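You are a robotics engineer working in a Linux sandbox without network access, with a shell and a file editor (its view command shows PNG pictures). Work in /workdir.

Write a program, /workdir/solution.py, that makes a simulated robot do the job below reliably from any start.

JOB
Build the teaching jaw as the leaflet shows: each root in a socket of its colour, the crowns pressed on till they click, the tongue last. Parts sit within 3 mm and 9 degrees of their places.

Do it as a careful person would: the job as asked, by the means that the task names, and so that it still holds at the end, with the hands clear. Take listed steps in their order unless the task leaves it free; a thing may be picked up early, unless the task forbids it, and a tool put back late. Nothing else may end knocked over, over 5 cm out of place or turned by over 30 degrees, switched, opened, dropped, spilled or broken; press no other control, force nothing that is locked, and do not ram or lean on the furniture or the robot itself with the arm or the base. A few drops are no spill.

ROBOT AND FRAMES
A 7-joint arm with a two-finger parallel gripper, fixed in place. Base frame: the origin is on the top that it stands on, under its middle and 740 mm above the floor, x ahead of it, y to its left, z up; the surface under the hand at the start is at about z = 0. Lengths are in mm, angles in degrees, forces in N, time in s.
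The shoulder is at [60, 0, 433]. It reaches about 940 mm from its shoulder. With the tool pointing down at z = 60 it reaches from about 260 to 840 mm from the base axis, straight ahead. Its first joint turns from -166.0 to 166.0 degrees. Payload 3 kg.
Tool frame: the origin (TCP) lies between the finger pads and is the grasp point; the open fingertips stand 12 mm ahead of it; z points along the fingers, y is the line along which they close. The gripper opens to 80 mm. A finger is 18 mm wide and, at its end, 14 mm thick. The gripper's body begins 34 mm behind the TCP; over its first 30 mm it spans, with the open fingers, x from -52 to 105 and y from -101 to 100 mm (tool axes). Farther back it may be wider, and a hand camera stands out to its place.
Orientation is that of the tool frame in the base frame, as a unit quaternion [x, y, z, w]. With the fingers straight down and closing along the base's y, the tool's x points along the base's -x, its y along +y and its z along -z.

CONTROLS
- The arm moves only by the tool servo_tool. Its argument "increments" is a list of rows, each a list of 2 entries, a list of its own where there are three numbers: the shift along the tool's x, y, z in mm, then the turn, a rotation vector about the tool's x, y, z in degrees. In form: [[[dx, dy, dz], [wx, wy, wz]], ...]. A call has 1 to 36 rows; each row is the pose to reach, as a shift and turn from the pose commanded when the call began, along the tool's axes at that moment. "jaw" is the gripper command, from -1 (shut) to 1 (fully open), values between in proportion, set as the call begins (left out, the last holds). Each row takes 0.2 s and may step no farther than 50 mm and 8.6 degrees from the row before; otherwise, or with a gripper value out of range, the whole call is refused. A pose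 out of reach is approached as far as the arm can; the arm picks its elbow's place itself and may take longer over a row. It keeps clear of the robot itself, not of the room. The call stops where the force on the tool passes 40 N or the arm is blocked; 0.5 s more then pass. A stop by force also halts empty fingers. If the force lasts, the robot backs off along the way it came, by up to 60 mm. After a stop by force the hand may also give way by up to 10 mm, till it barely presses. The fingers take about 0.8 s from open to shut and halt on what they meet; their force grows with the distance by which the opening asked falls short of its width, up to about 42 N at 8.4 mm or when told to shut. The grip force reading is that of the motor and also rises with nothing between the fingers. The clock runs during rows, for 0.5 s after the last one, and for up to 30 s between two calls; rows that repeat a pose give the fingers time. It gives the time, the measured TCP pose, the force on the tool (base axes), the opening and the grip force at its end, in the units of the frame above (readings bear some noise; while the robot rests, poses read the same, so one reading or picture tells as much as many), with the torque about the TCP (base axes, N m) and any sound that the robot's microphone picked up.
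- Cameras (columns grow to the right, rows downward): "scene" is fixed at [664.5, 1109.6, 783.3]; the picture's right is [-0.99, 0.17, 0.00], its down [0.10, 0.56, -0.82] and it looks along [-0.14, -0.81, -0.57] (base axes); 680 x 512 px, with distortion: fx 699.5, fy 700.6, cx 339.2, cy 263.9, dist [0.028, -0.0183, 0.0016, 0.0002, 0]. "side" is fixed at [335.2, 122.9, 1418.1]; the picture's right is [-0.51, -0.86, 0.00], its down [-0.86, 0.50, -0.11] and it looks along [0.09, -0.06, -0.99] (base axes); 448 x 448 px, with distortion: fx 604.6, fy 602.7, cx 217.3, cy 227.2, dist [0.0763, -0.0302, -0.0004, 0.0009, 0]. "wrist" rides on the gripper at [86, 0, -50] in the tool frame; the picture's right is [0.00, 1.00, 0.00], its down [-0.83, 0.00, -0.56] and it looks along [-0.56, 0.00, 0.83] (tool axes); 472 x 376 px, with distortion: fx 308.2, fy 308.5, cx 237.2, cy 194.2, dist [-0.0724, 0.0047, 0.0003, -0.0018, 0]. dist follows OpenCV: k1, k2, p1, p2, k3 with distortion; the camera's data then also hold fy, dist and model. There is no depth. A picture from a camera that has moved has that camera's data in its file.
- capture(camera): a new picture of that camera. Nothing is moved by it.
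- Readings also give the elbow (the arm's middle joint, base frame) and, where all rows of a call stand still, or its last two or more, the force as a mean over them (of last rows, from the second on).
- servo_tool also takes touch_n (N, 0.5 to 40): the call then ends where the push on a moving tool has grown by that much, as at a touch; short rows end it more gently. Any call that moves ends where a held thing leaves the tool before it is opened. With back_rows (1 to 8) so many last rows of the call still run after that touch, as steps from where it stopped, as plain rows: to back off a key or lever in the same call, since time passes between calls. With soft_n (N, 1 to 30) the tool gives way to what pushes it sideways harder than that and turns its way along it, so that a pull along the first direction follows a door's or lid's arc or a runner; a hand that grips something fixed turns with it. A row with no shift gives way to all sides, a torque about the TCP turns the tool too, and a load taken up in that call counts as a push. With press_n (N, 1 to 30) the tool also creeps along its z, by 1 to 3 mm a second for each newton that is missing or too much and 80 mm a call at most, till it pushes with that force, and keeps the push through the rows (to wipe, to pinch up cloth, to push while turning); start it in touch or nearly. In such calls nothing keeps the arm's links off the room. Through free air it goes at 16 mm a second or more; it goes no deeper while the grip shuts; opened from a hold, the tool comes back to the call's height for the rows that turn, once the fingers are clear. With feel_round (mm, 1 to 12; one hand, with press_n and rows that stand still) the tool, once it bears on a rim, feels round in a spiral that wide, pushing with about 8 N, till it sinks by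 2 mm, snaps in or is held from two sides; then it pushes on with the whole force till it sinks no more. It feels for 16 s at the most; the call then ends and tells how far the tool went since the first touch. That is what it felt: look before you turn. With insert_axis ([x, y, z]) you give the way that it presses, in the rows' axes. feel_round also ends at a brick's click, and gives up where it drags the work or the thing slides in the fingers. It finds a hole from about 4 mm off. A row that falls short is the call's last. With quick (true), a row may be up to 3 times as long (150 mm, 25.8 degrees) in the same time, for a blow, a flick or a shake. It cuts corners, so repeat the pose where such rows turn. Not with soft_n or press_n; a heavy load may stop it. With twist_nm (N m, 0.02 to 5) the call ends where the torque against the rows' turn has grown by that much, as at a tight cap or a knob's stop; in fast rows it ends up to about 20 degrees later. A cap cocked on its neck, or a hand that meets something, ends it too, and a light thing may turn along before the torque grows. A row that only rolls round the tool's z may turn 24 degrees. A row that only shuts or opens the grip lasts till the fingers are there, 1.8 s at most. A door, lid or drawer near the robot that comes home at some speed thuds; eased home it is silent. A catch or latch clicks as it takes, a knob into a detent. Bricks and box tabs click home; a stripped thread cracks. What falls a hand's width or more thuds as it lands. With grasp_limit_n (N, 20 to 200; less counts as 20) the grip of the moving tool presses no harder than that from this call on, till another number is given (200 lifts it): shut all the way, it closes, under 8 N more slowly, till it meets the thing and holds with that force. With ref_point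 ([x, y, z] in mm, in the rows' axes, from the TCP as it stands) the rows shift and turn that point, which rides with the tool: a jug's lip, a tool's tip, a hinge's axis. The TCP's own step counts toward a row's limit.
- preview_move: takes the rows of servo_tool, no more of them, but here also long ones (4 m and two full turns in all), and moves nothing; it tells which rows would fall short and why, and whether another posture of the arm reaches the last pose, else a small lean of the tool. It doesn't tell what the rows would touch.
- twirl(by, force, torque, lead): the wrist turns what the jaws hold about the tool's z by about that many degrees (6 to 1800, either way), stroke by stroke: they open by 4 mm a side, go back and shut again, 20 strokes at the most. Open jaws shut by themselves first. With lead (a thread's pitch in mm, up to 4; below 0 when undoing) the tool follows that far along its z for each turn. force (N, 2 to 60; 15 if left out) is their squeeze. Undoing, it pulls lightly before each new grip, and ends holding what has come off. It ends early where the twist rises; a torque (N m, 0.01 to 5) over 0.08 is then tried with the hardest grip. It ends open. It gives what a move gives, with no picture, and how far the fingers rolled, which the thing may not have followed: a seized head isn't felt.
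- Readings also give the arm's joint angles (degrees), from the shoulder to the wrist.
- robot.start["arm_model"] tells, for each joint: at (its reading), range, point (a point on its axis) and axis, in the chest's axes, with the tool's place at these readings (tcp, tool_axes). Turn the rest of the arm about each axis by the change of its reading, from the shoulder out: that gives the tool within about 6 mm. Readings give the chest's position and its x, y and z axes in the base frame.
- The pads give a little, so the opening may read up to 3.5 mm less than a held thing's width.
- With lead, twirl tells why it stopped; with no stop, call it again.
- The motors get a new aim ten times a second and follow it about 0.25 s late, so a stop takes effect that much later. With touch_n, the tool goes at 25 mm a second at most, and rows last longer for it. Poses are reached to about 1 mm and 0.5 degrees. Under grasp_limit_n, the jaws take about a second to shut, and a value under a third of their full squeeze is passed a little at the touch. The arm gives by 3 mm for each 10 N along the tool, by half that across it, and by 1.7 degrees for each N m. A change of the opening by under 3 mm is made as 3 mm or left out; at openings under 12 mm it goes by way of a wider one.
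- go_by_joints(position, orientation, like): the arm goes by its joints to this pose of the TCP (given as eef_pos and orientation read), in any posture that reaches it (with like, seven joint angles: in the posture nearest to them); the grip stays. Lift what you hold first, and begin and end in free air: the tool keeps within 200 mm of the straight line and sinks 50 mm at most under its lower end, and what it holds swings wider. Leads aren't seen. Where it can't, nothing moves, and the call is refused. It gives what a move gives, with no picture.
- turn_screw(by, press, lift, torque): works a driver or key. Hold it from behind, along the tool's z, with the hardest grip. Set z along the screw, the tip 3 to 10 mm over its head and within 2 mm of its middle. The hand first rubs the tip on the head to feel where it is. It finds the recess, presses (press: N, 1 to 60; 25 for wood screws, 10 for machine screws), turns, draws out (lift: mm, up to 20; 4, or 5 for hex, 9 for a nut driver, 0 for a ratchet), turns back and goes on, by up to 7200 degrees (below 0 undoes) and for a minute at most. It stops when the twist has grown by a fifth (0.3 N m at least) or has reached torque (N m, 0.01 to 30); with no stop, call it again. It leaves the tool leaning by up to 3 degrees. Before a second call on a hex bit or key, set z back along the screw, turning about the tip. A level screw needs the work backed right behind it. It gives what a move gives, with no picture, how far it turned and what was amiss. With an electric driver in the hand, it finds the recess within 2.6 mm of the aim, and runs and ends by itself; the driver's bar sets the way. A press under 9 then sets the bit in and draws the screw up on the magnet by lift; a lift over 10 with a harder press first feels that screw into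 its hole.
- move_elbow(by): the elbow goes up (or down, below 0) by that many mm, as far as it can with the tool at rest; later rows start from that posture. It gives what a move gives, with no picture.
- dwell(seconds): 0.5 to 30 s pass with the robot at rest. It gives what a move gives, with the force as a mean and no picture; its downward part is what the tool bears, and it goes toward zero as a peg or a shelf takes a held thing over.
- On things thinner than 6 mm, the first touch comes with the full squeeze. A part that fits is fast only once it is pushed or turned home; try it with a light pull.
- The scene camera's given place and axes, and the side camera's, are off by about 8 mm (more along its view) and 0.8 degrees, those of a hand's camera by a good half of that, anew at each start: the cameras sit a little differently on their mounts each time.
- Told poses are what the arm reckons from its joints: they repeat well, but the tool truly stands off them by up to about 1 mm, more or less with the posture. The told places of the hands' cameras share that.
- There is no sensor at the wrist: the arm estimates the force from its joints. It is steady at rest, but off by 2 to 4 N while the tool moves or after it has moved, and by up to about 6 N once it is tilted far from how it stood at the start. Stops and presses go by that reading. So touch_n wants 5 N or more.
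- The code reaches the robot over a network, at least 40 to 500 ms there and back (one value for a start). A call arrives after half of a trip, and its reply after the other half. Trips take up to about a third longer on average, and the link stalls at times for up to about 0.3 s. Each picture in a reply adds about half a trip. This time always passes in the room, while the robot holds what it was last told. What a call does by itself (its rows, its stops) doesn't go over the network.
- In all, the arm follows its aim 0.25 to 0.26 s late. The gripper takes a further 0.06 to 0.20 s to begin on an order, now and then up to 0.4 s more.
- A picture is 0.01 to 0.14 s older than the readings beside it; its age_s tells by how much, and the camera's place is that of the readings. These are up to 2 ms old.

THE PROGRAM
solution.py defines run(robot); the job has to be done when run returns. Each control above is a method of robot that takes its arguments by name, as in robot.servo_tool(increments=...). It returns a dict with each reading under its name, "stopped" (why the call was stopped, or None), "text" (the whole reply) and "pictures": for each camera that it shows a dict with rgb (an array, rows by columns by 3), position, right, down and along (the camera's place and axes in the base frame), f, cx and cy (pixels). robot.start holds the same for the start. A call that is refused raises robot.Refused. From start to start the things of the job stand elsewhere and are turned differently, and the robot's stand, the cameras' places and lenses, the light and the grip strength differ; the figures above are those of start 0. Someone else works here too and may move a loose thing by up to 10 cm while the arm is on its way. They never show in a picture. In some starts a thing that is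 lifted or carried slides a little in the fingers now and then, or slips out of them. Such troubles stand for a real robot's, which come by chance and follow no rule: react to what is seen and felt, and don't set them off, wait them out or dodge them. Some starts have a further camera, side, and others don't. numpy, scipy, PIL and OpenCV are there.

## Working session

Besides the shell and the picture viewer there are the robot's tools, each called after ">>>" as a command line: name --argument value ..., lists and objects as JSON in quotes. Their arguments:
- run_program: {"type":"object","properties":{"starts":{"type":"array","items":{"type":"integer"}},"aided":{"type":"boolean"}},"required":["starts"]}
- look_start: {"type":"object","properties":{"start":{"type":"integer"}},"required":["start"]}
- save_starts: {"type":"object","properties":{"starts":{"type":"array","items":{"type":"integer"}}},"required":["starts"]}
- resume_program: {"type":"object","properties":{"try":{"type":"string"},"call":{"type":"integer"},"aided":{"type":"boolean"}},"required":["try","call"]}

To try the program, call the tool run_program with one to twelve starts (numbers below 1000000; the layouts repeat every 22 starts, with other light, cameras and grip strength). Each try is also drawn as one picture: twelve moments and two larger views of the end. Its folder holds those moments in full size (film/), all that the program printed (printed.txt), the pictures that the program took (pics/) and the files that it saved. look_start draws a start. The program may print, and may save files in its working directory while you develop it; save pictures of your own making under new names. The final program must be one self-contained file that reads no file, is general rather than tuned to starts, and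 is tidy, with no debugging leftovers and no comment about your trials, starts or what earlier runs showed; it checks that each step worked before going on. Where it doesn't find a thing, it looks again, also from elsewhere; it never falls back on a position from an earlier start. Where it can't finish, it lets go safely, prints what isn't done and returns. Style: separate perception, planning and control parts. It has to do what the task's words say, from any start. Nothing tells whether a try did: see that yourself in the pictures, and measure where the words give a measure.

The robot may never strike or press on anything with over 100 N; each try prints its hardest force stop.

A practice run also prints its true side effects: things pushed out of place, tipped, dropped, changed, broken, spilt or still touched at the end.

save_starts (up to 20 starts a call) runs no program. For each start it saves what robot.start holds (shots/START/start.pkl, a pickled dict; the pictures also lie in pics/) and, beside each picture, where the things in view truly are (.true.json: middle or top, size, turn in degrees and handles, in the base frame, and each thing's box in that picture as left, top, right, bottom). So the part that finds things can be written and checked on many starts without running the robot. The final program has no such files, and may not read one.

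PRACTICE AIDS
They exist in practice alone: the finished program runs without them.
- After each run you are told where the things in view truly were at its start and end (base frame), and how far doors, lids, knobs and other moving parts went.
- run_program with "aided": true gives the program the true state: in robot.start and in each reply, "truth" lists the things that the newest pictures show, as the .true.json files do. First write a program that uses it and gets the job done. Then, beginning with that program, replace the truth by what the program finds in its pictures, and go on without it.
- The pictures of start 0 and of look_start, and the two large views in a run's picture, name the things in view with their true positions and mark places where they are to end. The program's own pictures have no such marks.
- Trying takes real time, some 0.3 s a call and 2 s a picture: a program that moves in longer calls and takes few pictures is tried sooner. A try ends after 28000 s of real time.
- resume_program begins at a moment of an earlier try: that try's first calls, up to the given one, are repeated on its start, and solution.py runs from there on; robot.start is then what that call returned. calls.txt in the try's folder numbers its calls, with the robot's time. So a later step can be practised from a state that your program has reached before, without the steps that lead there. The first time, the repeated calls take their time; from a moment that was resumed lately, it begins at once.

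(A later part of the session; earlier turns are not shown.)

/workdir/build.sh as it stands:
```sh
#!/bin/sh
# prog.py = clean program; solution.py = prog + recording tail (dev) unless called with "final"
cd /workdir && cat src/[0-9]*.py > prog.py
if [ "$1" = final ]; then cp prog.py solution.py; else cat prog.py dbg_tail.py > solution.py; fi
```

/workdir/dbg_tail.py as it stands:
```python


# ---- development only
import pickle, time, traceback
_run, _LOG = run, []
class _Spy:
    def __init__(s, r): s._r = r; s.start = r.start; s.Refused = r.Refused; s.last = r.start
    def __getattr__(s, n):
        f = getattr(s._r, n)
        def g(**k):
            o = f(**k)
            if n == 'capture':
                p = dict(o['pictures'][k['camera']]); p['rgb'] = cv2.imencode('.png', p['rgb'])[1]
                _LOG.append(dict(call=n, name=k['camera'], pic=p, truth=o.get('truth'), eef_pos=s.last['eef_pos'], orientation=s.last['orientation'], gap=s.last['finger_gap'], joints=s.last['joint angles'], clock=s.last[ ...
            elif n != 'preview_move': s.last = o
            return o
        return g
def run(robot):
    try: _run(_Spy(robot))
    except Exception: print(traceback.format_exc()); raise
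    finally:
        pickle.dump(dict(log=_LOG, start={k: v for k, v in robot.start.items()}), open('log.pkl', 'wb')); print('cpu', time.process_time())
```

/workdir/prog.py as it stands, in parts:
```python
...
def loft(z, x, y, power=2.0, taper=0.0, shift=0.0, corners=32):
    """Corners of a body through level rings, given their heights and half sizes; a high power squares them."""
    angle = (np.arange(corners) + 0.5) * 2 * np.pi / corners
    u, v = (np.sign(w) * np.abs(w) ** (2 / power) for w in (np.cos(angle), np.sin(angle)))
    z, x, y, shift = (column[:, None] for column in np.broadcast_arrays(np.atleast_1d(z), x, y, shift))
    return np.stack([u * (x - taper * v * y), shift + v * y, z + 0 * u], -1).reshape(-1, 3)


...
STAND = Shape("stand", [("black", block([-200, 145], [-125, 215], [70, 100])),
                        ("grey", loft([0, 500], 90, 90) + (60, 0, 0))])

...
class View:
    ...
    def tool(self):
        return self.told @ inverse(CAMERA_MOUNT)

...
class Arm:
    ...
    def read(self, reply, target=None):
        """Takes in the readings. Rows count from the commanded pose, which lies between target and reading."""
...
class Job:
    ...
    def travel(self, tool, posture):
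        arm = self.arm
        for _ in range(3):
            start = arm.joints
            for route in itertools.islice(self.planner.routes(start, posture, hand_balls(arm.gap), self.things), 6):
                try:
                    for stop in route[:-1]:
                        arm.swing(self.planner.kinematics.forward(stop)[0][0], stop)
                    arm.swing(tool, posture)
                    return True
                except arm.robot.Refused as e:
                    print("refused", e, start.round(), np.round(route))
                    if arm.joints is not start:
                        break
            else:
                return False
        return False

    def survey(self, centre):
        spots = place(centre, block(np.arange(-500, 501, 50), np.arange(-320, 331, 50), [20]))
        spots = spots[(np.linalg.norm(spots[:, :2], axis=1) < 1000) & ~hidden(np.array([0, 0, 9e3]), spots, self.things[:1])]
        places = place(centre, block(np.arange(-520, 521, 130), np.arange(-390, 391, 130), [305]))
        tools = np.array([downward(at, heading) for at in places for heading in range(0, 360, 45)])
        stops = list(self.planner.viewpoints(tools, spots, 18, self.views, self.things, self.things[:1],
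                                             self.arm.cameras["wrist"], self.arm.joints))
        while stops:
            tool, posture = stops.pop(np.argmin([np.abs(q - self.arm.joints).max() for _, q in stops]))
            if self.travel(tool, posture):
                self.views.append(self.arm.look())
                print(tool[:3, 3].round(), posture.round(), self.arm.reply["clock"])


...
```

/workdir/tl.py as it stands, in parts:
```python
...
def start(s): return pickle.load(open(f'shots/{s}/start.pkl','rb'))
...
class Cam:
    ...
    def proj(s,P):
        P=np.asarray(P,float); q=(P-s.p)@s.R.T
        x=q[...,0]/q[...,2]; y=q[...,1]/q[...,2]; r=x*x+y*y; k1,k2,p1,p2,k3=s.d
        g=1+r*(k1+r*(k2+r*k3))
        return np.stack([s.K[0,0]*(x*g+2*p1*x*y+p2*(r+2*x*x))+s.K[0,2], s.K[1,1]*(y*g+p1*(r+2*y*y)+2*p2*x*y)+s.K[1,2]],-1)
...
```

>>> run_program --starts '[0,1,2,3,4,5,6,7,8,9,10]' --aided true

```text
start 0: the program ran to its end; ended at 61 s after 38 calls; force stops 0; side effects: none; picture: runs/010_start0/film.png
truly, at the start (base frame, mm): teaching jaw middle [424.0, 60.0, 22.0], turned -134.0 degrees; model incisor middle [314.0, -40.0, 25.0], turned 94.0 degrees; model incisor middle [360.0, -338.0, 25.0], turned 36.0 degrees; model canine middle [476.0, 341.0, 27.0], turned -19.0 degrees; model premolar middle [663.0, 98.0, 25.0], turned -106.0 degrees; model premolar middle [279.0, 224.0, 25.0], turned 128.0 degrees; model molar stump middle [555.0, 426.0, 20.0], turned 6.0 degrees; model molar middle [398.0, -149.0, 24.0], turned 131.0 degrees; model wisdom tooth middle [308.0, 270.0, 23.0], turned -69.0 degrees; model incisor middle [249.0, -204.0, 25.0], turned -38.0 degrees; model incisor middle [257.0, -112.0, 29.0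], turned 135.0 degrees; model canine middle [332.0, -110.0, 31.0], turned -135.0 degrees; model premolar middle [770.0, 141.0, 25.0], turned -143.0 degrees; model premolar stump middle [234.0, 135.0, 20.0], turned -180.0 degrees; model molar middle [588.0, 139.0, 28.0], turned 43.0 degrees; model implant middle [590.0, 306.0, 20.0], turned 26.0 degrees
truly, at the end (base frame, mm): teaching jaw middle [424.0, 60.0, 22.0], turned -134.0 degrees; model incisor middle [314.0, -40.0, 25.0], turned 94.0 degrees; model incisor middle [360.0, -338.0, 25.0], turned 36.0 degrees; model canine middle [476.0, 341.0, 27.0], turned -19.0 degrees; model premolar middle [663.0, 98.0, 25.0], turned -106.0 degrees; model premolar middle [279.0, 224.0, 25.0], turned 128.0 degrees; model molar stump middle [555.0, 426.0, 20.0], turned 6.0 degrees; model molar middle [398.0, -149.0, 24.0], turned 131.0 degrees; model wisdom tooth middle [308.0, 270.0, 23.0], turned -69.0 degrees; model incisor middle [249.0, -204.0, 25.0], turned -38.0 degrees; model incisor middle [257.0, -112.0, 29.0], turned 135.0 degrees; model canine middle [332.0, -110.0, 31.0], turned -135.0 degrees; model premolar middle [770.0, 141.0, 25.0], turned -143.0 degrees; model premolar stump middle [234.0, 135.0, 20.0], turned -180.0 degrees; model molar middle [588.0, 139.0, 28.0], turned 43.0 degrees; model implant middle [590.0, 306.0, 20.0], turned 26.0 degrees
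[426.  96. 305.] [ 15. -17.  -0. 158.  -0.  39.  15.] 3.5
[625. 263. 305.] [ 25.  21.  -0. 110.   0.  50. -20.] 6.2
[510.  -4. 305.] [ -0.  -5.  -0. 146.  -0.  40. -45.] 8.8
[ 310. -171.  305.] [ -6. -38. -35. 170. -29.  46. -59.] 11.2
[ 111. -338.  305.] [ -81.  -24.   -0.  165.   -0.   40. -126.] 15.9
[ 294. -354.  305.] [ -56.   -9.   -0.  150.   -0.   39. -146.] 18.1
[ 494. -187.  305.] [ -23.   -2.   -0.  141.   -0.   40. -203.] 20.8
[426.  96. 305.] [  15.  -17.   -0.  158.   -0.   39. -165.] 23.6
[175. 395. 305.] [  74.  -11.   -0.  153.   -0.   39. -196.] 26.8
[641. 446. 305.] [  38.   40.   -0.   78.    0.   62. -187.] 30.3
[ 776. -119.  305.] [  -9.   39.   -0.   80.    0.   61. -144.] 34.0
[792.  64. 305.] [   5.   41.   -0.   77.    0.   62. -130.] 36.5
[410. -87. 305.] [-14. -21.  -0. 161.  -0.  39.  76.] 43.5
[458. 462. 305.] [ 49.  19.  -0. 113.   0.  48.  94.] 46.9
[374. 562. 305.] [ 61.  24.  -0. 105.   0.  51. 106.] 48.7
[709. 164. 305.] [ 14.  28.  -0.  98.   0.  54. 104.] 52.2
[808. 247. 305.] [ 18.  56.  -0.  50.   0.  74. 108.] 55.7
[259. 295. 305.] [ 56. -21.  -0. 162.  -0.  39. 101.] 60.3
cpu 2.119204228

start 1: the program ran to its end; ended at 47 s after 37 calls; force stops 0; side effects: none; picture: runs/010_start1/film.png
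truly, at the start (base frame, mm): teaching jaw middle [423.0, 5.0, 22.0], turned -139.0 degrees; model incisor middle [164.0, -94.0, 29.0], turned -136.0 degrees; model incisor middle [234.0, 128.0, 25.0], turned -47.0 degrees; model canine middle [632.0, 316.0, 27.0], turned 96.0 degrees; model premolar middle [382.0, 257.0, 25.0], turned -145.0 degrees; model premolar middle [260.0, 158.0, 25.0], turned -141.0 degrees; model molar stump middle [354.0, 211.0, 20.0], turned -155.0 degrees; model molar middle [272.0, -206.0, 28.0], turned -46.0 degrees; model wisdom tooth middle [580.0, 301.0, 23.0], turned -45.0 degrees; model incisor middle [211.0, -329.0, 25.0], turned -39.0 degrees; model incisor middle [312.0, -110.0, 25.0], turned 6.0 degrees; model canine middle [314.0, -336.0, 27.0], turned -70.0 degrees; model premolar middle [789.0, 88.0, 25.0], turned 40.0 degrees; model premolar stump middle [336.0, -226.0, 20.0], turned 52.0 degrees; model molar middle [705.0, 149.0, 24.0], turned 109.0 degrees; model implant middle [668.0, 202.0, 20.0], turned 54.0 degrees
truly, at the end (base frame, mm): teaching jaw middle [423.0, 5.0, 22.0], turned -139.0 degrees; model incisor middle [164.0, -94.0, 29.0], turned -136.0 degrees; model incisor middle [234.0, 128.0, 25.0], turned -47.0 degrees; model canine middle [632.0, 316.0, 27.0], turned 96.0 degrees; model premolar middle [382.0, 257.0, 25.0], turned -145.0 degrees; model premolar middle [260.0, 158.0, 25.0], turned -141.0 degrees; model molar stump middle [354.0, 211.0, 20.0], turned -155.0 degrees; model molar middle [272.0, -206.0, 28.0], turned -46.0 degrees; model wisdom tooth middle [580.0, 301.0, 23.0], turned -45.0 degrees; model incisor middle [211.0, -329.0, 25.0], turned -39.0 degrees; model incisor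 middle [312.0, -110.0, 25.0], turned 6.0 degrees; model canine middle [314.0, -336.0, 27.0], turned -70.0 degrees; model premolar middle [789.0, 88.0, 25.0], turned 40.0 degrees; model premolar stump middle [336.0, -226.0, 20.0], turned 52.0 degrees; model molar middle [705.0, 149.0, 24.0], turned 109.0 degrees; model implant middle [668.0, 202.0, 20.0], turned 54.0 degrees
[432.  36. 305.] [  6. -18.  -0. 159.  -0.  39. -39.] 4.2
[631. 203. 305.] [ 20.  18.  -0. 114.  -0.  48. -25.] 6.6
[798.   4. 305.] [  0.  42.  -0.  76.  -0.  63. -90.] 9.1
[ 599. -163.  305.] [ -17.   12.   -0.  123.   -0.   45. -107.] 11.4
[448. 219. 305.] [  29.   -6.   -0.  146.   -0.   39. -151.] 13.7
[564. 486. 305.] [  44.   34.   -0.   89.   -0.   57. -181.] 16.3
[814. 187. 305.] [  14.   52.   -0.   58.    0.   70. -166.] 18.2
[ 400. -330.  305.] [ -44.   -1.   -0.  141.   -0.   40. -179.] 21.5
[ 117. -398.  305.] [ -82.  -13.   -0.  154.   -0.   39. -127.] 23.8
[ 217. -314.  305.] [ -63.  -22.   -0.  163.   -0.   39. -108.] 25.3
[ 416. -147.  305.] [-22. -16.  -0. 157.  -0.  39.  68.] 30.5
[ 316. -231.  305.] [-42. -24.  -0. 164.  -0.  40.  93.] 32.1
[432.  36. 305.] [  6. -18.  -0. 159.  -0.  39.  96.] 34.4
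[464. 402. 305.] [ 45.  13.  -0. 122.  -0.  45.  90.] 37.3
[281. 418. 305.] [ 62.  -2.  -0. 141.  -0.  40. 107.] 39.6
[265. 235. 305.] [ 49. -31.  -0. 170.  -0.  41.  94.] 42.1
[715. 104. 305.] [  9.  27.  -0. 100.  -0.  53.  99.] 45.1
[731. 287. 305.] [ 37.  41. -19.  79.  14.  62. 106.] 47.0
cpu 2.098986705

start 2: the program ran to its end; ended at 57 s after 47 calls; force stops 0; side effects: none; picture: runs/010_start2/film.png
truly, at the start (base frame, mm): teaching jaw middle [445.0, 178.0, 22.0], turned -135.0 degrees; model incisor middle [311.0, 105.0, 25.0], turned 9.0 degrees; model incisor middle [279.0, 75.0, 29.0], turned -44.0 degrees; model canine middle [706.0, 351.0, 27.0], turned 43.0 degrees; model premolar middle [408.0, 386.0, 25.0], turned -109.0 degrees; model premolar middle [277.0, 229.0, 25.0], turned 113.0 degrees; model molar stump middle [762.0, 320.0, 20.0], turned 142.0 degrees; model molar middle [369.0, -77.0, 24.0], turned -143.0 degrees; model wisdom tooth middle [275.0, 294.0, 23.0], turned 144.0 degrees; model incisor middle [241.0, 36.0, 29.0], turned 46.0 degrees; model incisor middle [405.0, -31.0, 25.0], turned -122.0 degrees; model canine middle [318.0, -147.0, 27.0], turned -97.0 degrees; model premolar middle [330.0, 316.0, 25.0], turned -146.0 degrees; model premolar stump middle [316.0, 39.0, 24.0], turned -134.0 degrees; model molar middle [791.0, 405.0, 24.0], turned -148.0 degrees; model implant middle [676.0, 391.0, 20.0], turned -133.0 degrees
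truly, at the end (base frame, mm): teaching jaw middle [445.0, 178.0, 22.0], turned -135.0 degrees; model incisor middle [311.0, 105.0, 25.0], turned 9.0 degrees; model incisor middle [279.0, 75.0, 29.0], turned -44.0 degrees; model canine middle [706.0, 351.0, 27.0], turned 43.0 degrees; model premolar middle [408.0, 386.0, 25.0], turned -109.0 degrees; model premolar middle [277.0, 229.0, 25.0], turned 113.0 degrees; model molar stump middle [762.0, 320.0, 20.0], turned 142.0 degrees; model molar middle [369.0, -77.0, 24.0], turned -143.0 degrees; model wisdom tooth middle [275.0, 294.0, 23.0], turned 144.0 degrees; model incisor middle [241.0, 36.0, 29.0], turned 46.0 degrees; model incisor middle [405.0, -31.0, 25.0], turned -122.0 degrees; model canine middle [318.0, -147.0, 27.0], turned -97.0 degrees; model premolar middle [330.0, 316.0, 25.0], turned -146.0 degrees; model premolar stump middle [316.0, 39.0, 24.0], turned -134.0 degrees; model molar middle [791.0, 405.0, 24.0], turned -148.0 degrees; model implant middle [676.0, 391.0, 20.0], turned -133.0 degrees
[253. 245. 305.] [ 52. -31.  -0. 170.  -0.  41.  97.] 3.8
[363. 314. 305.] [ 46.  -7.  -0. 148.  -0.  39.  91.] 5.5
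[611. 163. 305.] [ 16.  14.  -0. 121.  -0.  46.  61.] 8.0
[652. 342. 305.] [30. 31. -0. 94. -0. 55. 75.] 10.6
[515. 562. 305.] [51. 38. -0. 81. -0. 60. 96.] 12.9
[446. 673. 305.] [ 60.  51.  -0.  59.  -0.  70. 105.] 15.2
refused it found no way there; nothing moved [ 59.  51.   2.  59.  -1.  70. 106.] [[117. -19.  -0. 160.  -0.  39.  72.]]
refused it found no way there; nothing moved [ 59.  51.   2.  59.  -1.  70. 106.] [[ 88.  13.   1. 106.  -1.  61.  89.]
 [117. -19.  -0. 160.  -0.  39.  72.]]
refused it found no way there; nothing moved [ 86.  13.   3. 106.  -1.  61.  90.] [[117. -19.  -0. 160.  -0.  39.  72.]]
refused it found no way there; nothing moved [ 86.  13.   3. 106.  -1.  61.  90.] [[101.  -7.   2. 129.  -1.  57.  80.]
 [117. -19.  -0. 160.  -0.  39.  72.]]
refused it found no way there; nothing moved [100.  -7.   3. 130.  -1.  57.  81.] [[117. -19.  -0. 160.  -0.  39.  72.]]
refused it found no way there; nothing moved [100.  -7.   3. 130.  -1.  57.  81.] [[109. -17.   1. 141.  -0.  56.  76.]
 [117. -19.  -0. 160.  -0.  39.  72.]]
[584. 452. 305.] [41. 32. -0. 91. -0. 56. -4.] 23.5
[391.  25. 305.] [  4. -26.  -0. 166.  -0.  40.  49.] 26.5
[ 129. -292.  305.] [-49. -38. -34. 170. -29.  47. -56.] 30.9
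[652. 342. 305.] [  30.   31.   -0.   94.   -0.   55. -105.] 36.0
[790. 121. 305.] [   9.   42.   -0.   75.   -0.   63. -126.] 37.5
[859.  11. 305.] [   1.   62.   -0.   39.    0.   79. -134.] 40.2
[115. 466. 305.] [  83.   -2.   -0.  142.   -0.   40. -187.] 46.3
[391.  25. 305.] [   4.  -26.   -0.  166.   -0.   40. -176.] 49.3
[460. -85. 305.] [ -12.  -12.   -0.  153.   -0.   39. -147.] 50.9
[ 308. -333.  305.] [ -53.  -11.   -0.  152.   -0.   39. -143.] 52.9
[363. 314. 305.] [ 46.  -7.  -0. 148.  -0.  39. -89.] 56.5
cpu 2.214802819

start 3: the program ran to its end; ended at 51 s after 38 calls; force stops 0; side effects: none; picture: runs/010_start3/film.png
truly, at the start (base frame, mm): teaching jaw middle [423.0, 7.0, 22.0], turned -132.0 degrees; model incisor middle [229.0, -90.0, 29.0], turned -34.0 degrees; model incisor middle [291.0, -258.0, 25.0], turned 25.0 degrees; model canine middle [781.0, 175.0, 27.0], turned -90.0 degrees; model premolar middle [737.0, 87.0, 25.0], turned 52.0 degrees; model premolar middle [234.0, 44.0, 25.0], turned 28.0 degrees; model molar stump middle [232.0, 134.0, 20.0], turned -139.0 degrees; model molar middle [375.0, -196.0, 24.0], turned -15.0 degrees; model wisdom tooth middle [692.0, 229.0, 23.0], turned -69.0 degrees; model incisor middle [193.0, -130.0, 29.0], turned 48.0 degrees; model incisor middle [232.0, -30.0, 25.0], turned -178.0 degrees; model canine middle [114.0, -314.0, 27.0], turned 177.0 degrees; model premolar middle [564.0, 332.0, 25.0], turned 43.0 degrees; model premolar stump middle [369.0, -354.0, 20.0], turned -169.0 degrees; model molar middle [363.0, 268.0, 24.0], turned 73.0 degrees; model implant middle [387.0, 207.0, 20.0], turned 37.0 degrees
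truly, at the end (base frame, mm): teaching jaw middle [423.0, 7.0, 22.0], turned -132.0 degrees; model incisor middle [229.0, -90.0, 29.0], turned -34.0 degrees; model incisor middle [291.0, -258.0, 25.0], turned 25.0 degrees; model canine middle [781.0, 175.0, 27.0], turned -90.0 degrees; model premolar middle [737.0, 87.0, 25.0], turned 52.0 degrees; model premolar middle [234.0, 44.0, 25.0], turned 28.0 degrees; model molar stump middle [232.0, 134.0, 20.0], turned -139.0 degrees; model molar middle [375.0, -196.0, 24.0], turned -15.0 degrees; model wisdom tooth middle [692.0, 229.0, 23.0], turned -69.0 degrees; model incisor middle [193.0, -130.0, 29.0], turned 48.0 degrees; model incisor middle [232.0, -30.0, 25.0], turned -178.0 degrees; model canine middle [114.0, -314.0, 27.0], turned 177.0 degrees; model premolar middle [564.0, 332.0, 25.0], turned 43.0 degrees; model premolar stump middle [369.0, -354.0, 20.0], turned -169.0 degrees; model molar middle [363.0, 268.0, 24.0], turned 73.0 degrees; model implant middle [387.0, 207.0, 20.0], turned 37.0 degrees
[416. 190. 305.] [ 28. -13.  -0. 154.  -0.  39.  28.] 3.5
[503. 286. 305.] [ 33.   7.  -0. 131.   0.  43. -12.] 5.3
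[697. 112. 305.] [ 10.  25.  -0. 104.   0.  52.  10.] 7.7
[523. -81. 305.] [-10.  -2.  -0. 142.  -0.  40.  80.] 10.9
[ 349. -274.  305.] [-44. -14.  -0. 155.  -0.  39.  91.] 12.7
[687. 296. 305.] [ 40.  34. -17.  91.  11.  57. 109.] 16.7
[310. 460. 305.] [ 61.   6.  -0. 131.   0.  43. 106.] 19.4
[223. 364. 305.] [ 60. -14.   6. 155.   2.  39. 109.] 21.7
[ 349. -274.  305.] [-44. -14.  -0. 155.  -0.  39. -89.] 27.1
[426.   6. 305.] [   1.  -20.   -0.  161.   -0.   39. -134.] 29.2
[416. 190. 305.] [  28.  -13.   -0.  154.   -0.   39. -152.] 31.6
[706. -71. 305.] [ -6.  25.  -0. 103.   0.  52. -96.] 34.0
[ 455. -545.  305.] [ -54.   29.   -0.   97.    0.   54. -144.] 37.0
[ 716. -255.  305.] [ -21.   34.   -0.   88.    0.   58. -156.] 38.7
[784. 209. 305.] [  16.   45.   -0.   70.    0.   65. -164.] 41.4
[677. 479. 305.] [  38.   54.   -0.   55.    0.   72. -187.] 42.8
[  78. -380.  305.] [ -87.  -17.   -0.  158.   -0.   39. -177.] 48.7
[  78. -380.  305.] [ -87.  -17.   -0.  158.   -0.   39. -132.] 51.4
cpu 2.287154231

start 4: the program ran to its end; ended at 44 s after 37 calls; force stops 0; side effects: none; picture: runs/010_start4/film.png
truly, at the start (base frame, mm): teaching jaw middle [428.0, -2.0, 22.0], turned -132.0 degrees; model incisor middle [181.0, -108.0, 29.0], turned -136.0 degrees; model incisor middle [221.0, 101.0, 25.0], turned 34.0 degrees; model canine middle [615.0, 258.0, 27.0], turned 178.0 degrees; model premolar middle [727.0, 74.0, 25.0], turned 62.0 degrees; model premolar middle [203.0, 49.0, 25.0], turned -150.0 degrees; model molar stump middle [632.0, 33.0, 20.0], turned -148.0 degrees; model molar middle [345.0, -251.0, 24.0], turned 43.0 degrees; model wisdom tooth middle [707.0, 152.0, 23.0], turned 164.0 degrees; model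 incisor middle [240.0, 70.0, 25.0], turned 153.0 degrees; model incisor middle [245.0, -285.0, 25.0], turned 61.0 degrees; model canine middle [391.0, -357.0, 27.0], turned 15.0 degrees; model premolar middle [455.0, 322.0, 25.0], turned -153.0 degrees; model premolar stump middle [391.0, -180.0, 20.0], turned 27.0 degrees; model molar middle [443.0, 231.0, 24.0], turned -112.0 degrees; model implant middle [348.0, 143.0, 20.0], turned 90.0 degrees
truly, at the end (base frame, mm): teaching jaw middle [428.0, -2.0, 22.0], turned -132.0 degrees; model incisor middle [181.0, -108.0, 29.0], turned -136.0 degrees; model incisor middle [221.0, 101.0, 25.0], turned 34.0 degrees; model canine middle [615.0, 258.0, 27.0], turned 178.0 degrees; model premolar middle [727.0, 74.0, 25.0], turned 62.0 degrees; model premolar middle [203.0, 49.0, 25.0], turned -150.0 degrees; model molar stump middle [632.0, 33.0, 20.0], turned -148.0 degrees; model molar middle [345.0, -251.0, 24.0], turned 43.0 degrees; model wisdom tooth middle [707.0, 152.0, 23.0], turned 164.0 degrees; model incisor middle [240.0, 70.0, 25.0], turned 153.0 degrees; model incisor middle [245.0, -285.0, 25.0], turned 61.0 degrees; model canine middle [391.0, -357.0, 27.0], turned 15.0 degrees; model premolar middle [455.0, 322.0, 25.0], turned -153.0 degrees; model premolar stump middle [391.0, -180.0, 20.0], turned 27.0 degrees; model molar middle [443.0, 231.0, 24.0], turned -112.0 degrees; model implant middle [348.0, 143.0, 20.0], turned 90.0 degrees
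[532.  60. 305.] [  7.  -1.   0. 141.   0.  40.   7.] 4.4
[615. -40. 305.] [ -4.  11.   0. 125.   0.  45.  41.] 6.0
[364. 259. 305.] [ 40. -13.   0. 155.   0.  39.  85.] 8.3
[281. 358. 305.] [ 58. -10.   0. 151.   0.  39. 103.] 9.7
[731. 227. 305.] [ 19.  35.   0.  86.   0.  58. 109.] 12.5
[ 316. -291.  305.] [-49. -16.   0. 157.   0.  39.  86.] 15.4
[ 316. -291.  305.] [-49. -16.   0. 157.   0.  39. -94.] 20.5
[ 416. -207.  305.] [ -30.  -11.    0.  152.    0.   39. -120.] 22.0
[ 117. -458.  305.] [ -83.   -3.    0.  143.    0.   40. -128.] 24.4
[  34. -358.  305.] [ -94.  -21.   -0.  162.    0.   39. -139.] 25.8
[ 384. -573.  305.] [ -61.   27.    0.  101.    0.   53. -151.] 28.4
[ 583. -406.  305.] [ -38.   27.    0.  100.    0.   53. -173.] 30.7
[ 782. -239.  305.] [ -18.   47.   -0.   66.    0.   67. -153.] 32.5
[798. -56. 305.] [  -4.   42.    0.   75.    0.   63. -139.] 34.0
[814. 127. 305.] [  10.   48.   -0.   64.    0.   68. -170.] 36.3
[747. 410. 305.] [  31.   63.   -0.   37.    0.   79. -194.] 37.9
[548. 243. 305.] [  26.    9.    0.  127.    0.   44. -109.] 41.4
[432. -24. 305.] [  -4.  -18.    0.  159.    0.   39. -184.] 44.0
cpu 2.097463173

start 5: the program ran to its end; ended at 55 s after 38 calls; force stops 0; side effects: none; picture: runs/010_start5/film.png
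truly, at the start (base frame, mm): teaching jaw middle [483.0, 66.0, 22.0], turned -136.0 degrees; model incisor middle [329.0, 228.0, 25.0], turned -114.0 degrees; model incisor middle [445.0, -84.0, 16.0], turned 111.0 degrees; model canine middle [579.0, 375.0, 27.0], turned 102.0 degrees; model premolar middle [461.0, 428.0, 25.0], turned 166.0 degrees; model premolar middle [307.0, 169.0, 25.0], turned -164.0 degrees; model molar stump middle [811.0, 389.0, 20.0], turned -153.0 degrees; model molar middle [283.0, -180.0, 24.0], turned -150.0 degrees; model wisdom tooth middle [621.0, 445.0, 23.0], turned 170.0 degrees; model incisor middle [322.0, -245.0, 25.0], turned -95.0 degrees; model incisor middle [273.0, 146.0, 25.0], turned -39.0 degrees; model canine middle [439.0, 259.0, 27.0], turned -111.0 degrees; model premolar middle [400.0, 295.0, 25.0], turned 158.0 degrees; model premolar stump middle [414.0, -196.0, 20.0], turned 98.0 degrees; model molar middle [731.0, 324.0, 24.0], turned -5.0 degrees; model implant middle [849.0, 164.0, 20.0], turned -10.0 degrees
truly, at the end (base frame, mm): teaching jaw middle [483.0, 66.0, 22.0], turned -136.0 degrees; model incisor middle [329.0, 228.0, 25.0], turned -114.0 degrees; model incisor middle [445.0, -84.0, 16.0], turned 111.0 degrees; model canine middle [579.0, 375.0, 27.0], turned 102.0 degrees; model premolar middle [461.0, 428.0, 25.0], turned 166.0 degrees; model premolar middle [307.0, 169.0, 25.0], turned -164.0 degrees; model molar stump middle [811.0, 389.0, 20.0], turned -153.0 degrees; model molar middle [283.0, -180.0, 24.0], turned -150.0 degrees; model wisdom tooth middle [621.0, 445.0, 23.0], turned 170.0 degrees; model incisor middle [322.0, -245.0, 25.0], turned -95.0 degrees; model incisor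 middle [273.0, 146.0, 25.0], turned -39.0 degrees; model canine middle [439.0, 259.0, 27.0], turned -111.0 degrees; model premolar middle [400.0, 295.0, 25.0], turned 158.0 degrees; model premolar stump middle [414.0, -196.0, 20.0], turned 98.0 degrees; model molar middle [731.0, 324.0, 24.0], turned -5.0 degrees; model implant middle [849.0, 164.0, 20.0], turned -10.0 degrees
[489. 256. 305.] [ 31.   2.  -0. 136.   0.  41.  76.] 4.0
[402. 533. 305.] [ 57.  22.  -0. 107.   0.  50. 102.] 6.8
[676. 436. 305.] [35. 46. -0. 69.  0. 66. 80.] 9.8
[763. 159. 305.] [ 13.  38.  -0.  82.   0.  60. 103.] 11.9
[486.  72. 305.] [ 10.  -8.  -0. 149.   0.  39. 100.] 14.9
[ 389. -202.  305.] [-32. -16.  -0. 157.   0.  39. 103.] 17.3
[ 389. -202.  305.] [-32. -16.  -0. 157.   0.  39.  13.] 20.6
[670.  69. 305.] [  6.  19.  -0. 112.   0.  49. -39.] 23.1
[583. 346. 305.] [  33.   21.   -0.  109.    0.   50. -101.] 25.8
[763. 159. 305.] [  13.   38.   -0.   82.    0.   60. -122.] 27.9
[ 757. -209.  305.] [ -17.   39.   -0.   80.    0.   61. -152.] 30.7
[854.  66. 305.] [   5.   60.   -0.   42.    0.   77. -130.] 33.7
[767. 343. 305.] [  26.   55.   -0.   52.    0.   73. -154.] 35.5
[ 480. -296.  305.] [ -35.    4.   -0.  133.    0.   42. -125.] 39.2
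[392. -18. 305.] [  -3.  -26.   -0.  166.    0.   40. -138.] 41.3
[396. 166. 305.] [  26.  -18.   -0.  159.    0.   39. -154.] 43.4
[ 202. -383.  305.] [ -70.  -12.   -0.  153.    0.   39. -115.] 47.2
[215. 353. 305.] [ 61. -16.   6. 157.   2.  39. 109.] 54.6
cpu 2.122623917

start 6: the program ran to its end; ended at 59 s after 38 calls; force stops 0; side effects: none; picture: runs/010_start6/film.png
truly, at the start (base frame, mm): teaching jaw middle [494.0, 66.0, 22.0], turned -135.0 degrees; model incisor middle [287.0, -211.0, 25.0], turned 166.0 degrees; model incisor middle [311.0, -167.0, 25.0], turned -16.0 degrees; model canine middle [451.0, 344.0, 27.0], turned -83.0 degrees; model premolar middle [756.0, 328.0, 25.0], turned -124.0 degrees; model premolar middle [370.0, 169.0, 25.0], turned -64.0 degrees; model molar stump middle [706.0, 358.0, 20.0], turned 131.0 degrees; model molar middle [365.0, -148.0, 28.0], turned -45.0 degrees; model wisdom tooth middle [536.0, 331.0, 23.0], turned -166.0 degrees; model incisor middle [215.0, -234.0, 25.0], turned 89.0 degrees; model incisor middle [272.0, 125.0, 25.0], turned -95.0 degrees; model canine middle [325.0, 203.0, 27.0], turned -111.0 degrees; model premolar middle [355.0, 259.0, 25.0], turned -154.0 degrees; model premolar stump middle [364.0, -15.0, 20.0], turned -143.0 degrees; model molar middle [769.0, 241.0, 24.0], turned 115.0 degrees; model implant middle [688.0, 197.0, 24.0], turned 135.0 degrees
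truly, at the end (base frame, mm): teaching jaw middle [494.0, 66.0, 22.0], turned -135.0 degrees; model incisor middle [287.0, -211.0, 25.0], turned 166.0 degrees; model incisor middle [311.0, -167.0, 25.0], turned -16.0 degrees; model canine middle [451.0, 344.0, 27.0], turned -83.0 degrees; model premolar middle [756.0, 328.0, 25.0], turned -124.0 degrees; model premolar middle [370.0, 169.0, 25.0], turned -64.0 degrees; model molar stump middle [706.0, 358.0, 20.0], turned 131.0 degrees; model molar middle [365.0, -148.0, 28.0], turned -45.0 degrees; model wisdom tooth middle [536.0, 331.0, 23.0], turned -166.0 degrees; model incisor middle [215.0, -234.0, 25.0], turned 89.0 degrees; model incisor middle [272.0, 125.0, 25.0], turned -95.0 degrees; model canine middle [325.0, 203.0, 27.0], turned -111.0 degrees; model premolar middle [355.0, 259.0, 25.0], turned -154.0 degrees; model premolar stump middle [364.0, -15.0, 20.0], turned -143.0 degrees; model molar middle [769.0, 241.0, 24.0], turned 115.0 degrees; model implant middle [688.0, 197.0, 24.0], turned 135.0 degrees
[414. 158. 305.] [ 24. -16.  -0. 157.  -0.  39.  24.] 4.9
[676. 283. 305.] [25. 30. -0. 95. -0. 55. 25.] 8.1
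[618.  -2. 305.] [ -0.  11.  -0. 124.  -0.  45.  90.] 11.0
[ 458. -207.  305.] [-27.  -5.  -0. 146.  -0.  40. 108.] 14.1
[311. 238. 305.] [ 43. -23.  -0. 164.  -0.  40.  88.] 18.2
[369. 523. 305.] [ 59.  18.  -0. 113.  -0.  48. 104.] 21.1
[ 378. -309.  305.] [-44.  -6.   0. 147.  -0.  39. -89.] 28.4
[ 196. -332.  305.] [ -68.  -21.    0.  162.   -0.   39. -113.] 30.5
[ 356. -127.  305.] [ -23.  -29.    0.  168.    0.   41. -158.] 33.2
[ 401. -492.  305.] [ -55.   17.    0.  116.   -0.   47. -145.] 36.3
[ 663. -367.  305.] [ -31.   35.    0.   87.   -0.   58. -166.] 38.6
[ 823. -162.  305.] [ -12.   53.    0.   56.   -0.   71. -147.] 41.1
[801.  20. 305.] [   2.   42.    0.   75.   -0.   63. -133.] 43.9
[779. 203. 305.] [  16.   43.    0.   73.   -0.   64. -119.] 46.5
[756. 385. 305.] [  29.   60.    0.   43.   -0.   77. -151.] 48.8
[756. 385. 305.] [  29.   60.    0.   43.   -0.   77. -196.] 52.2
[494. 260. 305.] [  31.    3.    0.  135.   -0.   42. -104.] 56.2
[436. -24. 305.] [ -4. -18.   0. 159.  -0.  39. -94.] 58.8
cpu 2.186958505

start 7: the program ran to its end; ended at 53 s after 37 calls; force stops 0; side effects: none; picture: runs/010_start7/film.png
truly, at the start (base frame, mm): teaching jaw middle [480.0, 72.0, 22.0], turned -135.0 degrees; model incisor middle [255.0, -38.0, 29.0], turned -135.0 degrees; model incisor middle [361.0, -11.0, 25.0], turned 65.0 degrees; model canine middle [801.0, 154.0, 27.0], turned 163.0 degrees; model premolar middle [766.0, 183.0, 25.0], turned 62.0 degrees; model premolar middle [293.0, 0.0, 29.0], turned 135.0 degrees; model molar stump middle [769.0, 116.0, 20.0], turned 92.0 degrees; model molar middle [335.0, -220.0, 24.0], turned -4.0 degrees; model wisdom tooth middle [687.0, 365.0, 23.0], turned -17.0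 degrees; model incisor middle [291.0, -75.0, 29.0], turned 45.0 degrees; model incisor middle [233.0, 75.0, 25.0], turned 145.0 degrees; model canine middle [403.0, -110.0, 31.0], turned -135.0 degrees; model premolar middle [858.0, 68.0, 25.0], turned -98.0 degrees; model premolar stump middle [362.0, 268.0, 20.0], turned 86.0 degrees; model molar middle [750.0, 311.0, 24.0], turned -40.0 degrees; model implant middle [554.0, 357.0, 20.0], turned 58.0 degrees
truly, at the end (base frame, mm): teaching jaw middle [480.0, 72.0, 22.0], turned -135.0 degrees; model incisor middle [255.0, -38.0, 29.0], turned -135.0 degrees; model incisor middle [361.0, -11.0, 25.0], turned 65.0 degrees; model canine middle [801.0, 154.0, 27.0], turned 163.0 degrees; model premolar middle [766.0, 183.0, 25.0], turned 62.0 degrees; model premolar middle [293.0, 0.0, 29.0], turned 135.0 degrees; model molar stump middle [769.0, 116.0, 20.0], turned 92.0 degrees; model molar middle [335.0, -220.0, 24.0], turned -4.0 degrees; model wisdom tooth middle [687.0, 365.0, 23.0], turned -17.0 degrees; model incisor middle [291.0, -75.0, 29.0], turned 45.0 degrees; model incisor middle [233.0, 75.0, 25.0], turned 145.0 degrees; model canine middle [403.0, -110.0, 31.0], turned -135.0 degrees; model premolar middle [858.0, 68.0, 25.0], turned -98.0 degrees; model premolar stump middle [362.0, 268.0, 20.0], turned 86.0 degrees; model molar middle [750.0, 311.0, 24.0], turned -40.0 degrees; model implant middle [554.0, 357.0, 20.0], turned 58.0 degrees
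[519. 298. 305.] [ 33.   9.  -0. 127.  -0.  44.  78.] 4.5
[245. 395. 305.] [ 65.  -7.  -0. 148.  -0.  39. 110.] 7.2
[432. 575. 305.] [ 57.  31.  -0.  93.  -0.  56. 102.] 10.6
[793. 201. 305.] [15. 47. -0. 67. -0. 67. 60.] 13.6
[ 419. -160.  305.] [-24. -15.  -0. 156.  -0.  39.  21.] 18.0
[422.  24. 305.] [  4. -20.  -0. 161.  -0.  39.  94.] 20.8
[697. -73. 305.] [ -7.  24.  -0. 105.  -0.  51. -97.] 26.3
[703. 295. 305.] [  25.   35.   -0.   87.   -0.   58. -110.] 28.3
[793. 201. 305.] [  15.   47.    0.   67.   -0.   67. -120.] 30.1
[706. 478. 305.] [  37.   69.    0.   27.   -0.   84. -143.] 32.3
[706. 478. 305.] [  37.   69.    0.   27.   -0.   84. -188.] 34.4
[790.  17. 305.] [   1.   40.   -0.   79.   -0.   61. -179.] 37.6
[697. -73. 305.] [  -7.   24.   -0.  105.   -0.   51. -187.] 39.5
[ 600. -347.  305.] [ -33.   24.   -0.  105.   -0.   51. -168.] 42.1
[ 419. -160.  305.] [ -24.  -15.   -0.  156.   -0.   39. -159.] 45.4
[422.  24. 305.] [   4.  -20.    0.  161.   -0.   39. -131.] 47.3
[426. 208. 305.] [  30.  -10.    0.  151.   -0.   39. -105.] 49.3
[ 232. -341.  305.] [ -63.  -17.    0.  158.   -0.   39. -108.] 52.9
cpu 2.146330608

start 8: the program ran to its end; ended at 53 s after 37 calls; force stops 0; side effects: none; picture: runs/010_start8/film.png
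truly, at the start (base frame, mm): teaching jaw middle [418.0, 140.0, 22.0], turned -134.0 degrees; model incisor middle [184.0, 33.0, 29.0], turned -135.0 degrees; model incisor middle [231.0, 296.0, 25.0], turned 175.0 degrees; model canine middle [610.0, 173.0, 27.0], turned -91.0 degrees; model premolar middle [359.0, 353.0, 25.0], turned -46.0 degrees; model premolar middle [381.0, -63.0, 25.0], turned -129.0 degrees; model molar stump middle [481.0, 425.0, 20.0], turned -83.0 degrees; model molar middle [294.0, -78.0, 28.0], turned -45.0 degrees; model wisdom tooth middle [290.0, 367.0, 23.0], turned -124.0 degrees; model incisor middle [281.0, 235.0, 25.0], turned 146.0 degrees; model incisor middle [223.0, 229.0, 25.0], turned 76.0 degrees; model canine middle [322.0, -211.0, 27.0], turned 117.0 degrees; model premolar middle [757.0, 305.0, 25.0], turned -77.0 degrees; model premolar stump middle [278.0, -159.0, 20.0], turned -12.0 degrees; model molar middle [658.0, 311.0, 24.0], turned -50.0 degrees; model implant middle [393.0, 385.0, 20.0], turned 75.0 degrees
truly, at the end (base frame, mm): teaching jaw middle [418.0, 140.0, 22.0], turned -134.0 degrees; model incisor middle [184.0, 33.0, 29.0], turned -135.0 degrees; model incisor middle [231.0, 296.0, 25.0], turned 175.0 degrees; model canine middle [610.0, 173.0, 27.0], turned -91.0 degrees; model premolar middle [359.0, 353.0, 25.0], turned -46.0 degrees; model premolar middle [381.0, -63.0, 25.0], turned -129.0 degrees; model molar stump middle [481.0, 425.0, 20.0], turned -83.0 degrees; model molar middle [294.0, -78.0, 28.0], turned -45.0 degrees; model wisdom tooth middle [290.0, 367.0, 23.0], turned -124.0 degrees; model incisor middle [281.0, 235.0, 25.0], turned 146.0 degrees; model incisor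 middle [223.0, 229.0, 25.0], turned 76.0 degrees; model canine middle [322.0, -211.0, 27.0], turned 117.0 degrees; model premolar middle [757.0, 305.0, 25.0], turned -77.0 degrees; model premolar stump middle [278.0, -159.0, 20.0], turned -12.0 degrees; model molar middle [658.0, 311.0, 24.0], turned -50.0 degrees; model implant middle [393.0, 385.0, 20.0], turned 75.0 degrees
[ 49. 326. 305.] [ 92. -28.  -0. 167.   0.  40.  92.] 3.7
[329. 249. 305.] [ 43. -19.  -0. 160.   0.  39.  88.] 6.5
[436. -22. 305.] [ -3. -18.   0. 159.   0.  39.  42.] 9.1
[503. 442. 305.] [ 45.  21.  -0. 109.   0.  50.  -0.] 12.6
[687. 452. 305.] [36. 51. -0. 60.  0. 69. 36.] 16.1
[706.  85. 305.] [  7.  25.  -0. 103.   0.  52. -83.] 20.2
[697. 268. 305.] [  23.   32.   -0.   92.    0.   56. -112.] 22.5
[793. 181. 305.] [  14.   46.   -0.   69.    0.   66. -166.] 25.1
[687. 452. 305.] [  36.   51.   -0.   60.    0.   69. -189.] 27.2
[397. 713. 305.] [  57.   57.   15.   50.  -13.   74. -201.] 29.3
[223. 520. 305.] [  73.    9.   -0.  127.    0.   44. -197.] 32.9
[513. 259. 305.] [  30.    6.   -0.  132.    0.   43. -195.] 35.4
[436. -22. 305.] [  -3.  -18.   -0.  159.   -0.   39. -183.] 37.7
[ 349. -118.  305.] [ -22.  -31.   -0.  170.   -0.   41. -157.] 39.7
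[ 358. -302.  305.] [ -45.   -9.   -0.  150.    0.   39. -135.] 41.9
[ 175. -311.  305.] [ -70.  -26.   -0.  166.    0.   40. -115.] 44.6
[ 542. -292.  305.] [ -31.   12.   -0.  123.    0.   45. -166.] 48.0
[329. 249. 305.] [ 43. -19.   0. 160.   0.  39. -92.] 52.1
cpu 2.07115964

start 9: the program ran to its end; ended at 54 s after 38 calls; force stops 0; side effects: none; picture: runs/010_start9/film.png
truly, at the start (base frame, mm): teaching jaw middle [480.0, 72.0, 22.0], turned -135.0 degrees; model incisor middle [255.0, -38.0, 29.0], turned -135.0 degrees; model incisor middle [411.0, -68.0, 25.0], turned -111.0 degrees; model canine middle [298.0, 112.0, 27.0], turned -160.0 degrees; model premolar middle [868.0, 47.0, 25.0], turned 38.0 degrees; model premolar middle [293.0, 0.0, 29.0], turned 135.0 degrees; model molar stump middle [789.0, 367.0, 20.0], turned 169.0 degrees; model molar middle [449.0, -136.0, 24.0], turned 55.0 degrees; model wisdom tooth middle [604.0, 437.0, 23.0], turned 92.0 degrees; model incisor middle [411.0, -165.0, 25.0], turned -20.0 degrees; model incisor middle [191.0, -234.0, 25.0], turned -10.0 degrees; model canine middle [378.0, -243.0, 27.0], turned 10.0 degrees; model premolar middle [374.0, 176.0, 25.0], turned 37.0 degrees; model premolar stump middle [282.0, 200.0, 20.0], turned -130.0 degrees; model molar middle [786.0, 173.0, 24.0], turned 152.0 degrees; model implant middle [718.0, 360.0, 20.0], turned 7.0 degrees
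truly, at the end (base frame, mm): teaching jaw middle [480.0, 72.0, 22.0], turned -135.0 degrees; model incisor middle [255.0, -38.0, 29.0], turned -135.0 degrees; model incisor middle [411.0, -68.0, 25.0], turned -111.0 degrees; model canine middle [298.0, 112.0, 27.0], turned -160.0 degrees; model premolar middle [868.0, 47.0, 25.0], turned 38.0 degrees; model premolar middle [293.0, 0.0, 29.0], turned 135.0 degrees; model molar stump middle [789.0, 367.0, 20.0], turned 169.0 degrees; model molar middle [449.0, -136.0, 24.0], turned 55.0 degrees; model wisdom tooth middle [604.0, 437.0, 23.0], turned 92.0 degrees; model incisor middle [411.0, -165.0, 25.0], turned -20.0 degrees; model incisor middle [191.0, -234.0, 25.0], turned -10.0 degrees; model canine middle [378.0, -243.0, 27.0], turned 10.0 degrees; model premolar middle [374.0, 176.0, 25.0], turned 37.0 degrees; model premolar stump middle [282.0, 200.0, 20.0], turned -130.0 degrees; model molar middle [786.0, 173.0, 24.0], turned 152.0 degrees; model implant middle [718.0, 360.0, 20.0], turned 7.0 degrees
[464. 268. 305.] [ 33.   0.  -0. 139.  -0.  41.  33.] 3.9
[281. 258. 305.] [ 49. -25.  -0. 165.  -0.  40.  49.] 5.8
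[358. 538. 305.] [ 61.  20.  -0. 112.  -0.  49. 106.] 8.6
[ 484. -100.  305.] [-13.  -8.  -0. 148.  -0.  39.  77.] 11.9
[ 397. -196.  305.] [-30. -15.  -0. 156.  -0.  39. 105.] 13.8
[745. 190. 305.] [16. 36. -0. 86. -0. 59. 16.] 17.3
[648. 277. 305.] [ 25.  25.  -0. 103.  -0.  52. -65.] 20.4
[667. -90. 305.] [ -8.  19.  -0. 112.  -0.  49. -98.] 23.3
[ 397. -196.  305.] [-30. -15.  -0. 156.  -0.  39. -75.] 26.5
[387. -13. 305.] [ -2. -27.  -0. 167.  -0.  40. -92.] 28.6
[377. 171. 305.] [  28.  -21.   -0.  161.   -0.   39. -152.] 31.2
[ 590. -370.  305.] [ -35.   25.   -0.  104.   -0.   52. -170.] 35.0
[841. 103. 305.] [   8.   56.   -0.   50.   -0.   74. -172.] 38.5
[735. 374. 305.] [  29.   50.   -0.   61.   -0.   69. -151.] 40.4
[851. -80. 305.] [  -6.   60.   -0.   44.    0.   77. -141.] 42.5
[638. 461. 305.] [  39.   42.   -0.   75.   -0.   63. -186.] 45.2
[ 223. -389.  305.] [ -67.  -10.   -0.  151.   -0.   39. -112.] 51.8
[ 126. -302.  305.] [ -78.  -31.   -0.  170.   -0.   41. -123.] 53.6
cpu 2.124251067

start 10: the program ran to its end; ended at 63 s after 37 calls; force stops 0; side effects: none; picture: runs/010_start10/film.png
truly, at the start (base frame, mm): teaching jaw middle [479.0, 70.0, 22.0], turned -136.0 degrees; model incisor middle [469.0, -144.0, 25.0], turned 51.0 degrees; model incisor middle [318.0, -18.0, 29.0], turned -49.0 degrees; model canine middle [500.0, 405.0, 27.0], turned -101.0 degrees; model premolar middle [709.0, 319.0, 25.0], turned -155.0 degrees; model premolar middle [284.0, 22.0, 29.0], turned 131.0 degrees; model molar stump middle [276.0, 136.0, 20.0], turned -104.0 degrees; model molar middle [345.0, -132.0, 28.0], turned -49.0 degrees; model wisdom tooth middle [464.0, 329.0, 23.0], turned 16.0 degrees; model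 incisor middle [426.0, -254.0, 25.0], turned -61.0 degrees; model incisor middle [304.0, -333.0, 25.0], turned -63.0 degrees; model canine middle [373.0, -293.0, 27.0], turned 77.0 degrees; model premolar middle [807.0, 376.0, 25.0], turned 77.0 degrees; model premolar stump middle [427.0, 270.0, 20.0], turned -73.0 degrees; model molar middle [765.0, 284.0, 24.0], turned 42.0 degrees; model implant middle [643.0, 343.0, 20.0], turned 143.0 degrees
truly, at the end (base frame, mm): teaching jaw middle [479.0, 70.0, 22.0], turned -136.0 degrees; model incisor middle [469.0, -144.0, 25.0], turned 51.0 degrees; model incisor middle [318.0, -18.0, 29.0], turned -49.0 degrees; model canine middle [500.0, 405.0, 27.0], turned -101.0 degrees; model premolar middle [709.0, 319.0, 25.0], turned -155.0 degrees; model premolar middle [284.0, 22.0, 29.0], turned 131.0 degrees; model molar stump middle [276.0, 136.0, 20.0], turned -104.0 degrees; model molar middle [345.0, -132.0, 28.0], turned -49.0 degrees; model wisdom tooth middle [464.0, 329.0, 23.0], turned 16.0 degrees; model incisor middle [426.0, -254.0, 25.0], turned -61.0 degrees; model incisor middle [304.0, -333.0, 25.0], turned -63.0 degrees; model canine middle [373.0, -293.0, 27.0], turned 77.0 degrees; model premolar middle [807.0, 376.0, 25.0], turned 77.0 degrees; model premolar stump middle [427.0, 270.0, 20.0], turned -73.0 degrees; model molar middle [765.0, 284.0, 24.0], turned 42.0 degrees; model implant middle [643.0, 343.0, 20.0], turned 143.0 degrees
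[483. 250. 305.] [ 31.   1.  -0. 138.  -0.  41.  31.] 5.0
[757. 153. 305.] [12. 36. -0. 84. -0. 59. 12.] 8.1
[ 383. -208.  305.] [-33. -16.  -0. 157.  -0.  39.  12.] 12.4
[480.  66. 305.] [  9.  -9.  -0. 150.  -0.  39.  99.] 15.8
[ 383. -208.  305.] [-33. -16.  -0. 157.  -0.  39. 102.] 18.5
[396. 527. 305.] [ 57.  21.  -0. 109.  -0.  50. 102.] 22.5
[209. 347. 305.] [ 61. -17.   6. 159.   3.  39. 110.] 25.5
[386. -24. 305.] [ -4. -27.  -0. 167.  -0.  40. -94.] 31.8
[ 477. -118.  305.] [ -16.   -8.   -0.  149.   -0.   39. -106.] 34.6
[ 380. -392.  305.] [ -51.    3.   -0.  135.   -0.   42. -141.] 37.8
[ 196. -389.  305.] [ -71.  -11.   -0.  152.   -0.   39. -116.] 40.8
[ 657. -305.  305.] [ -27.   29.   -0.   97.   -0.   54. -162.] 44.6
[754. -31. 305.] [  -3.   33.   -0.   90.   -0.   57. -138.] 47.5
[757. 153. 305.] [  12.   36.   -0.   84.   -0.   59. -123.] 49.5
[670. 430. 305.] [  35.   44.   -0.   72.   -0.   64. -145.] 51.8
[761. 337. 305.] [  26.   52.   -0.   57.   -0.   71. -154.] 53.9
[ 844. -124.  305.] [  -9.   59.   -0.   45.   -0.   76. -144.] 57.1
[390. 160. 305.] [  26.  -19.   -0.  160.   -0.   39. -154.] 62.6
cpu 2.093765832
```

```bash
cd /workdir; python3 - <<'EOF'
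s=open('src/50_job.py').read()
s=s.replace('''                print(tool[:3, 3].round(), posture.round(), self.arm.reply["clock"])\n''','').replace('''                    print("refused", e, start.round(), np.round(route))\n''','')
open('src/50_job.py','w').write(s)
s=open('src/10_shapes.py').read()
s=s.replace('''("grey", loft([0, 500], 90, 90) + (60, 0, 0))])''','''("grey", loft([0, 350], 90, 90) + (60, 0, 0)),
                        ("blue", loft([100, 1200], 40, 40) + (-150, 170, 0))])''')
open('src/10_shapes.py','w').write(s)
import tl,numpy as np
for s,uv in ((8,(372,30)),(9,(373,30)),(14,(335,30)),(18,(372,30)),(3,(22,30))): pass
EOF
./build.sh
python3 -c "
from tl import *
import cv2
ims=[]
for s in (8,9,14,18,19,7):
    c=Cam(start(s)['pictures']['scene']); im=c.rgb[:,:,::-1].copy()
    for z in range(100,900,30):
        p=c.proj([-150,170,z]); cv2.circle(im,tuple(p.astype(int)),2,(0,255,255),-1)
    ims.append(im[:300,400:])
cv2.imwrite('v/a.png',np.hstack(ims))"
```

```text
(no output)
```

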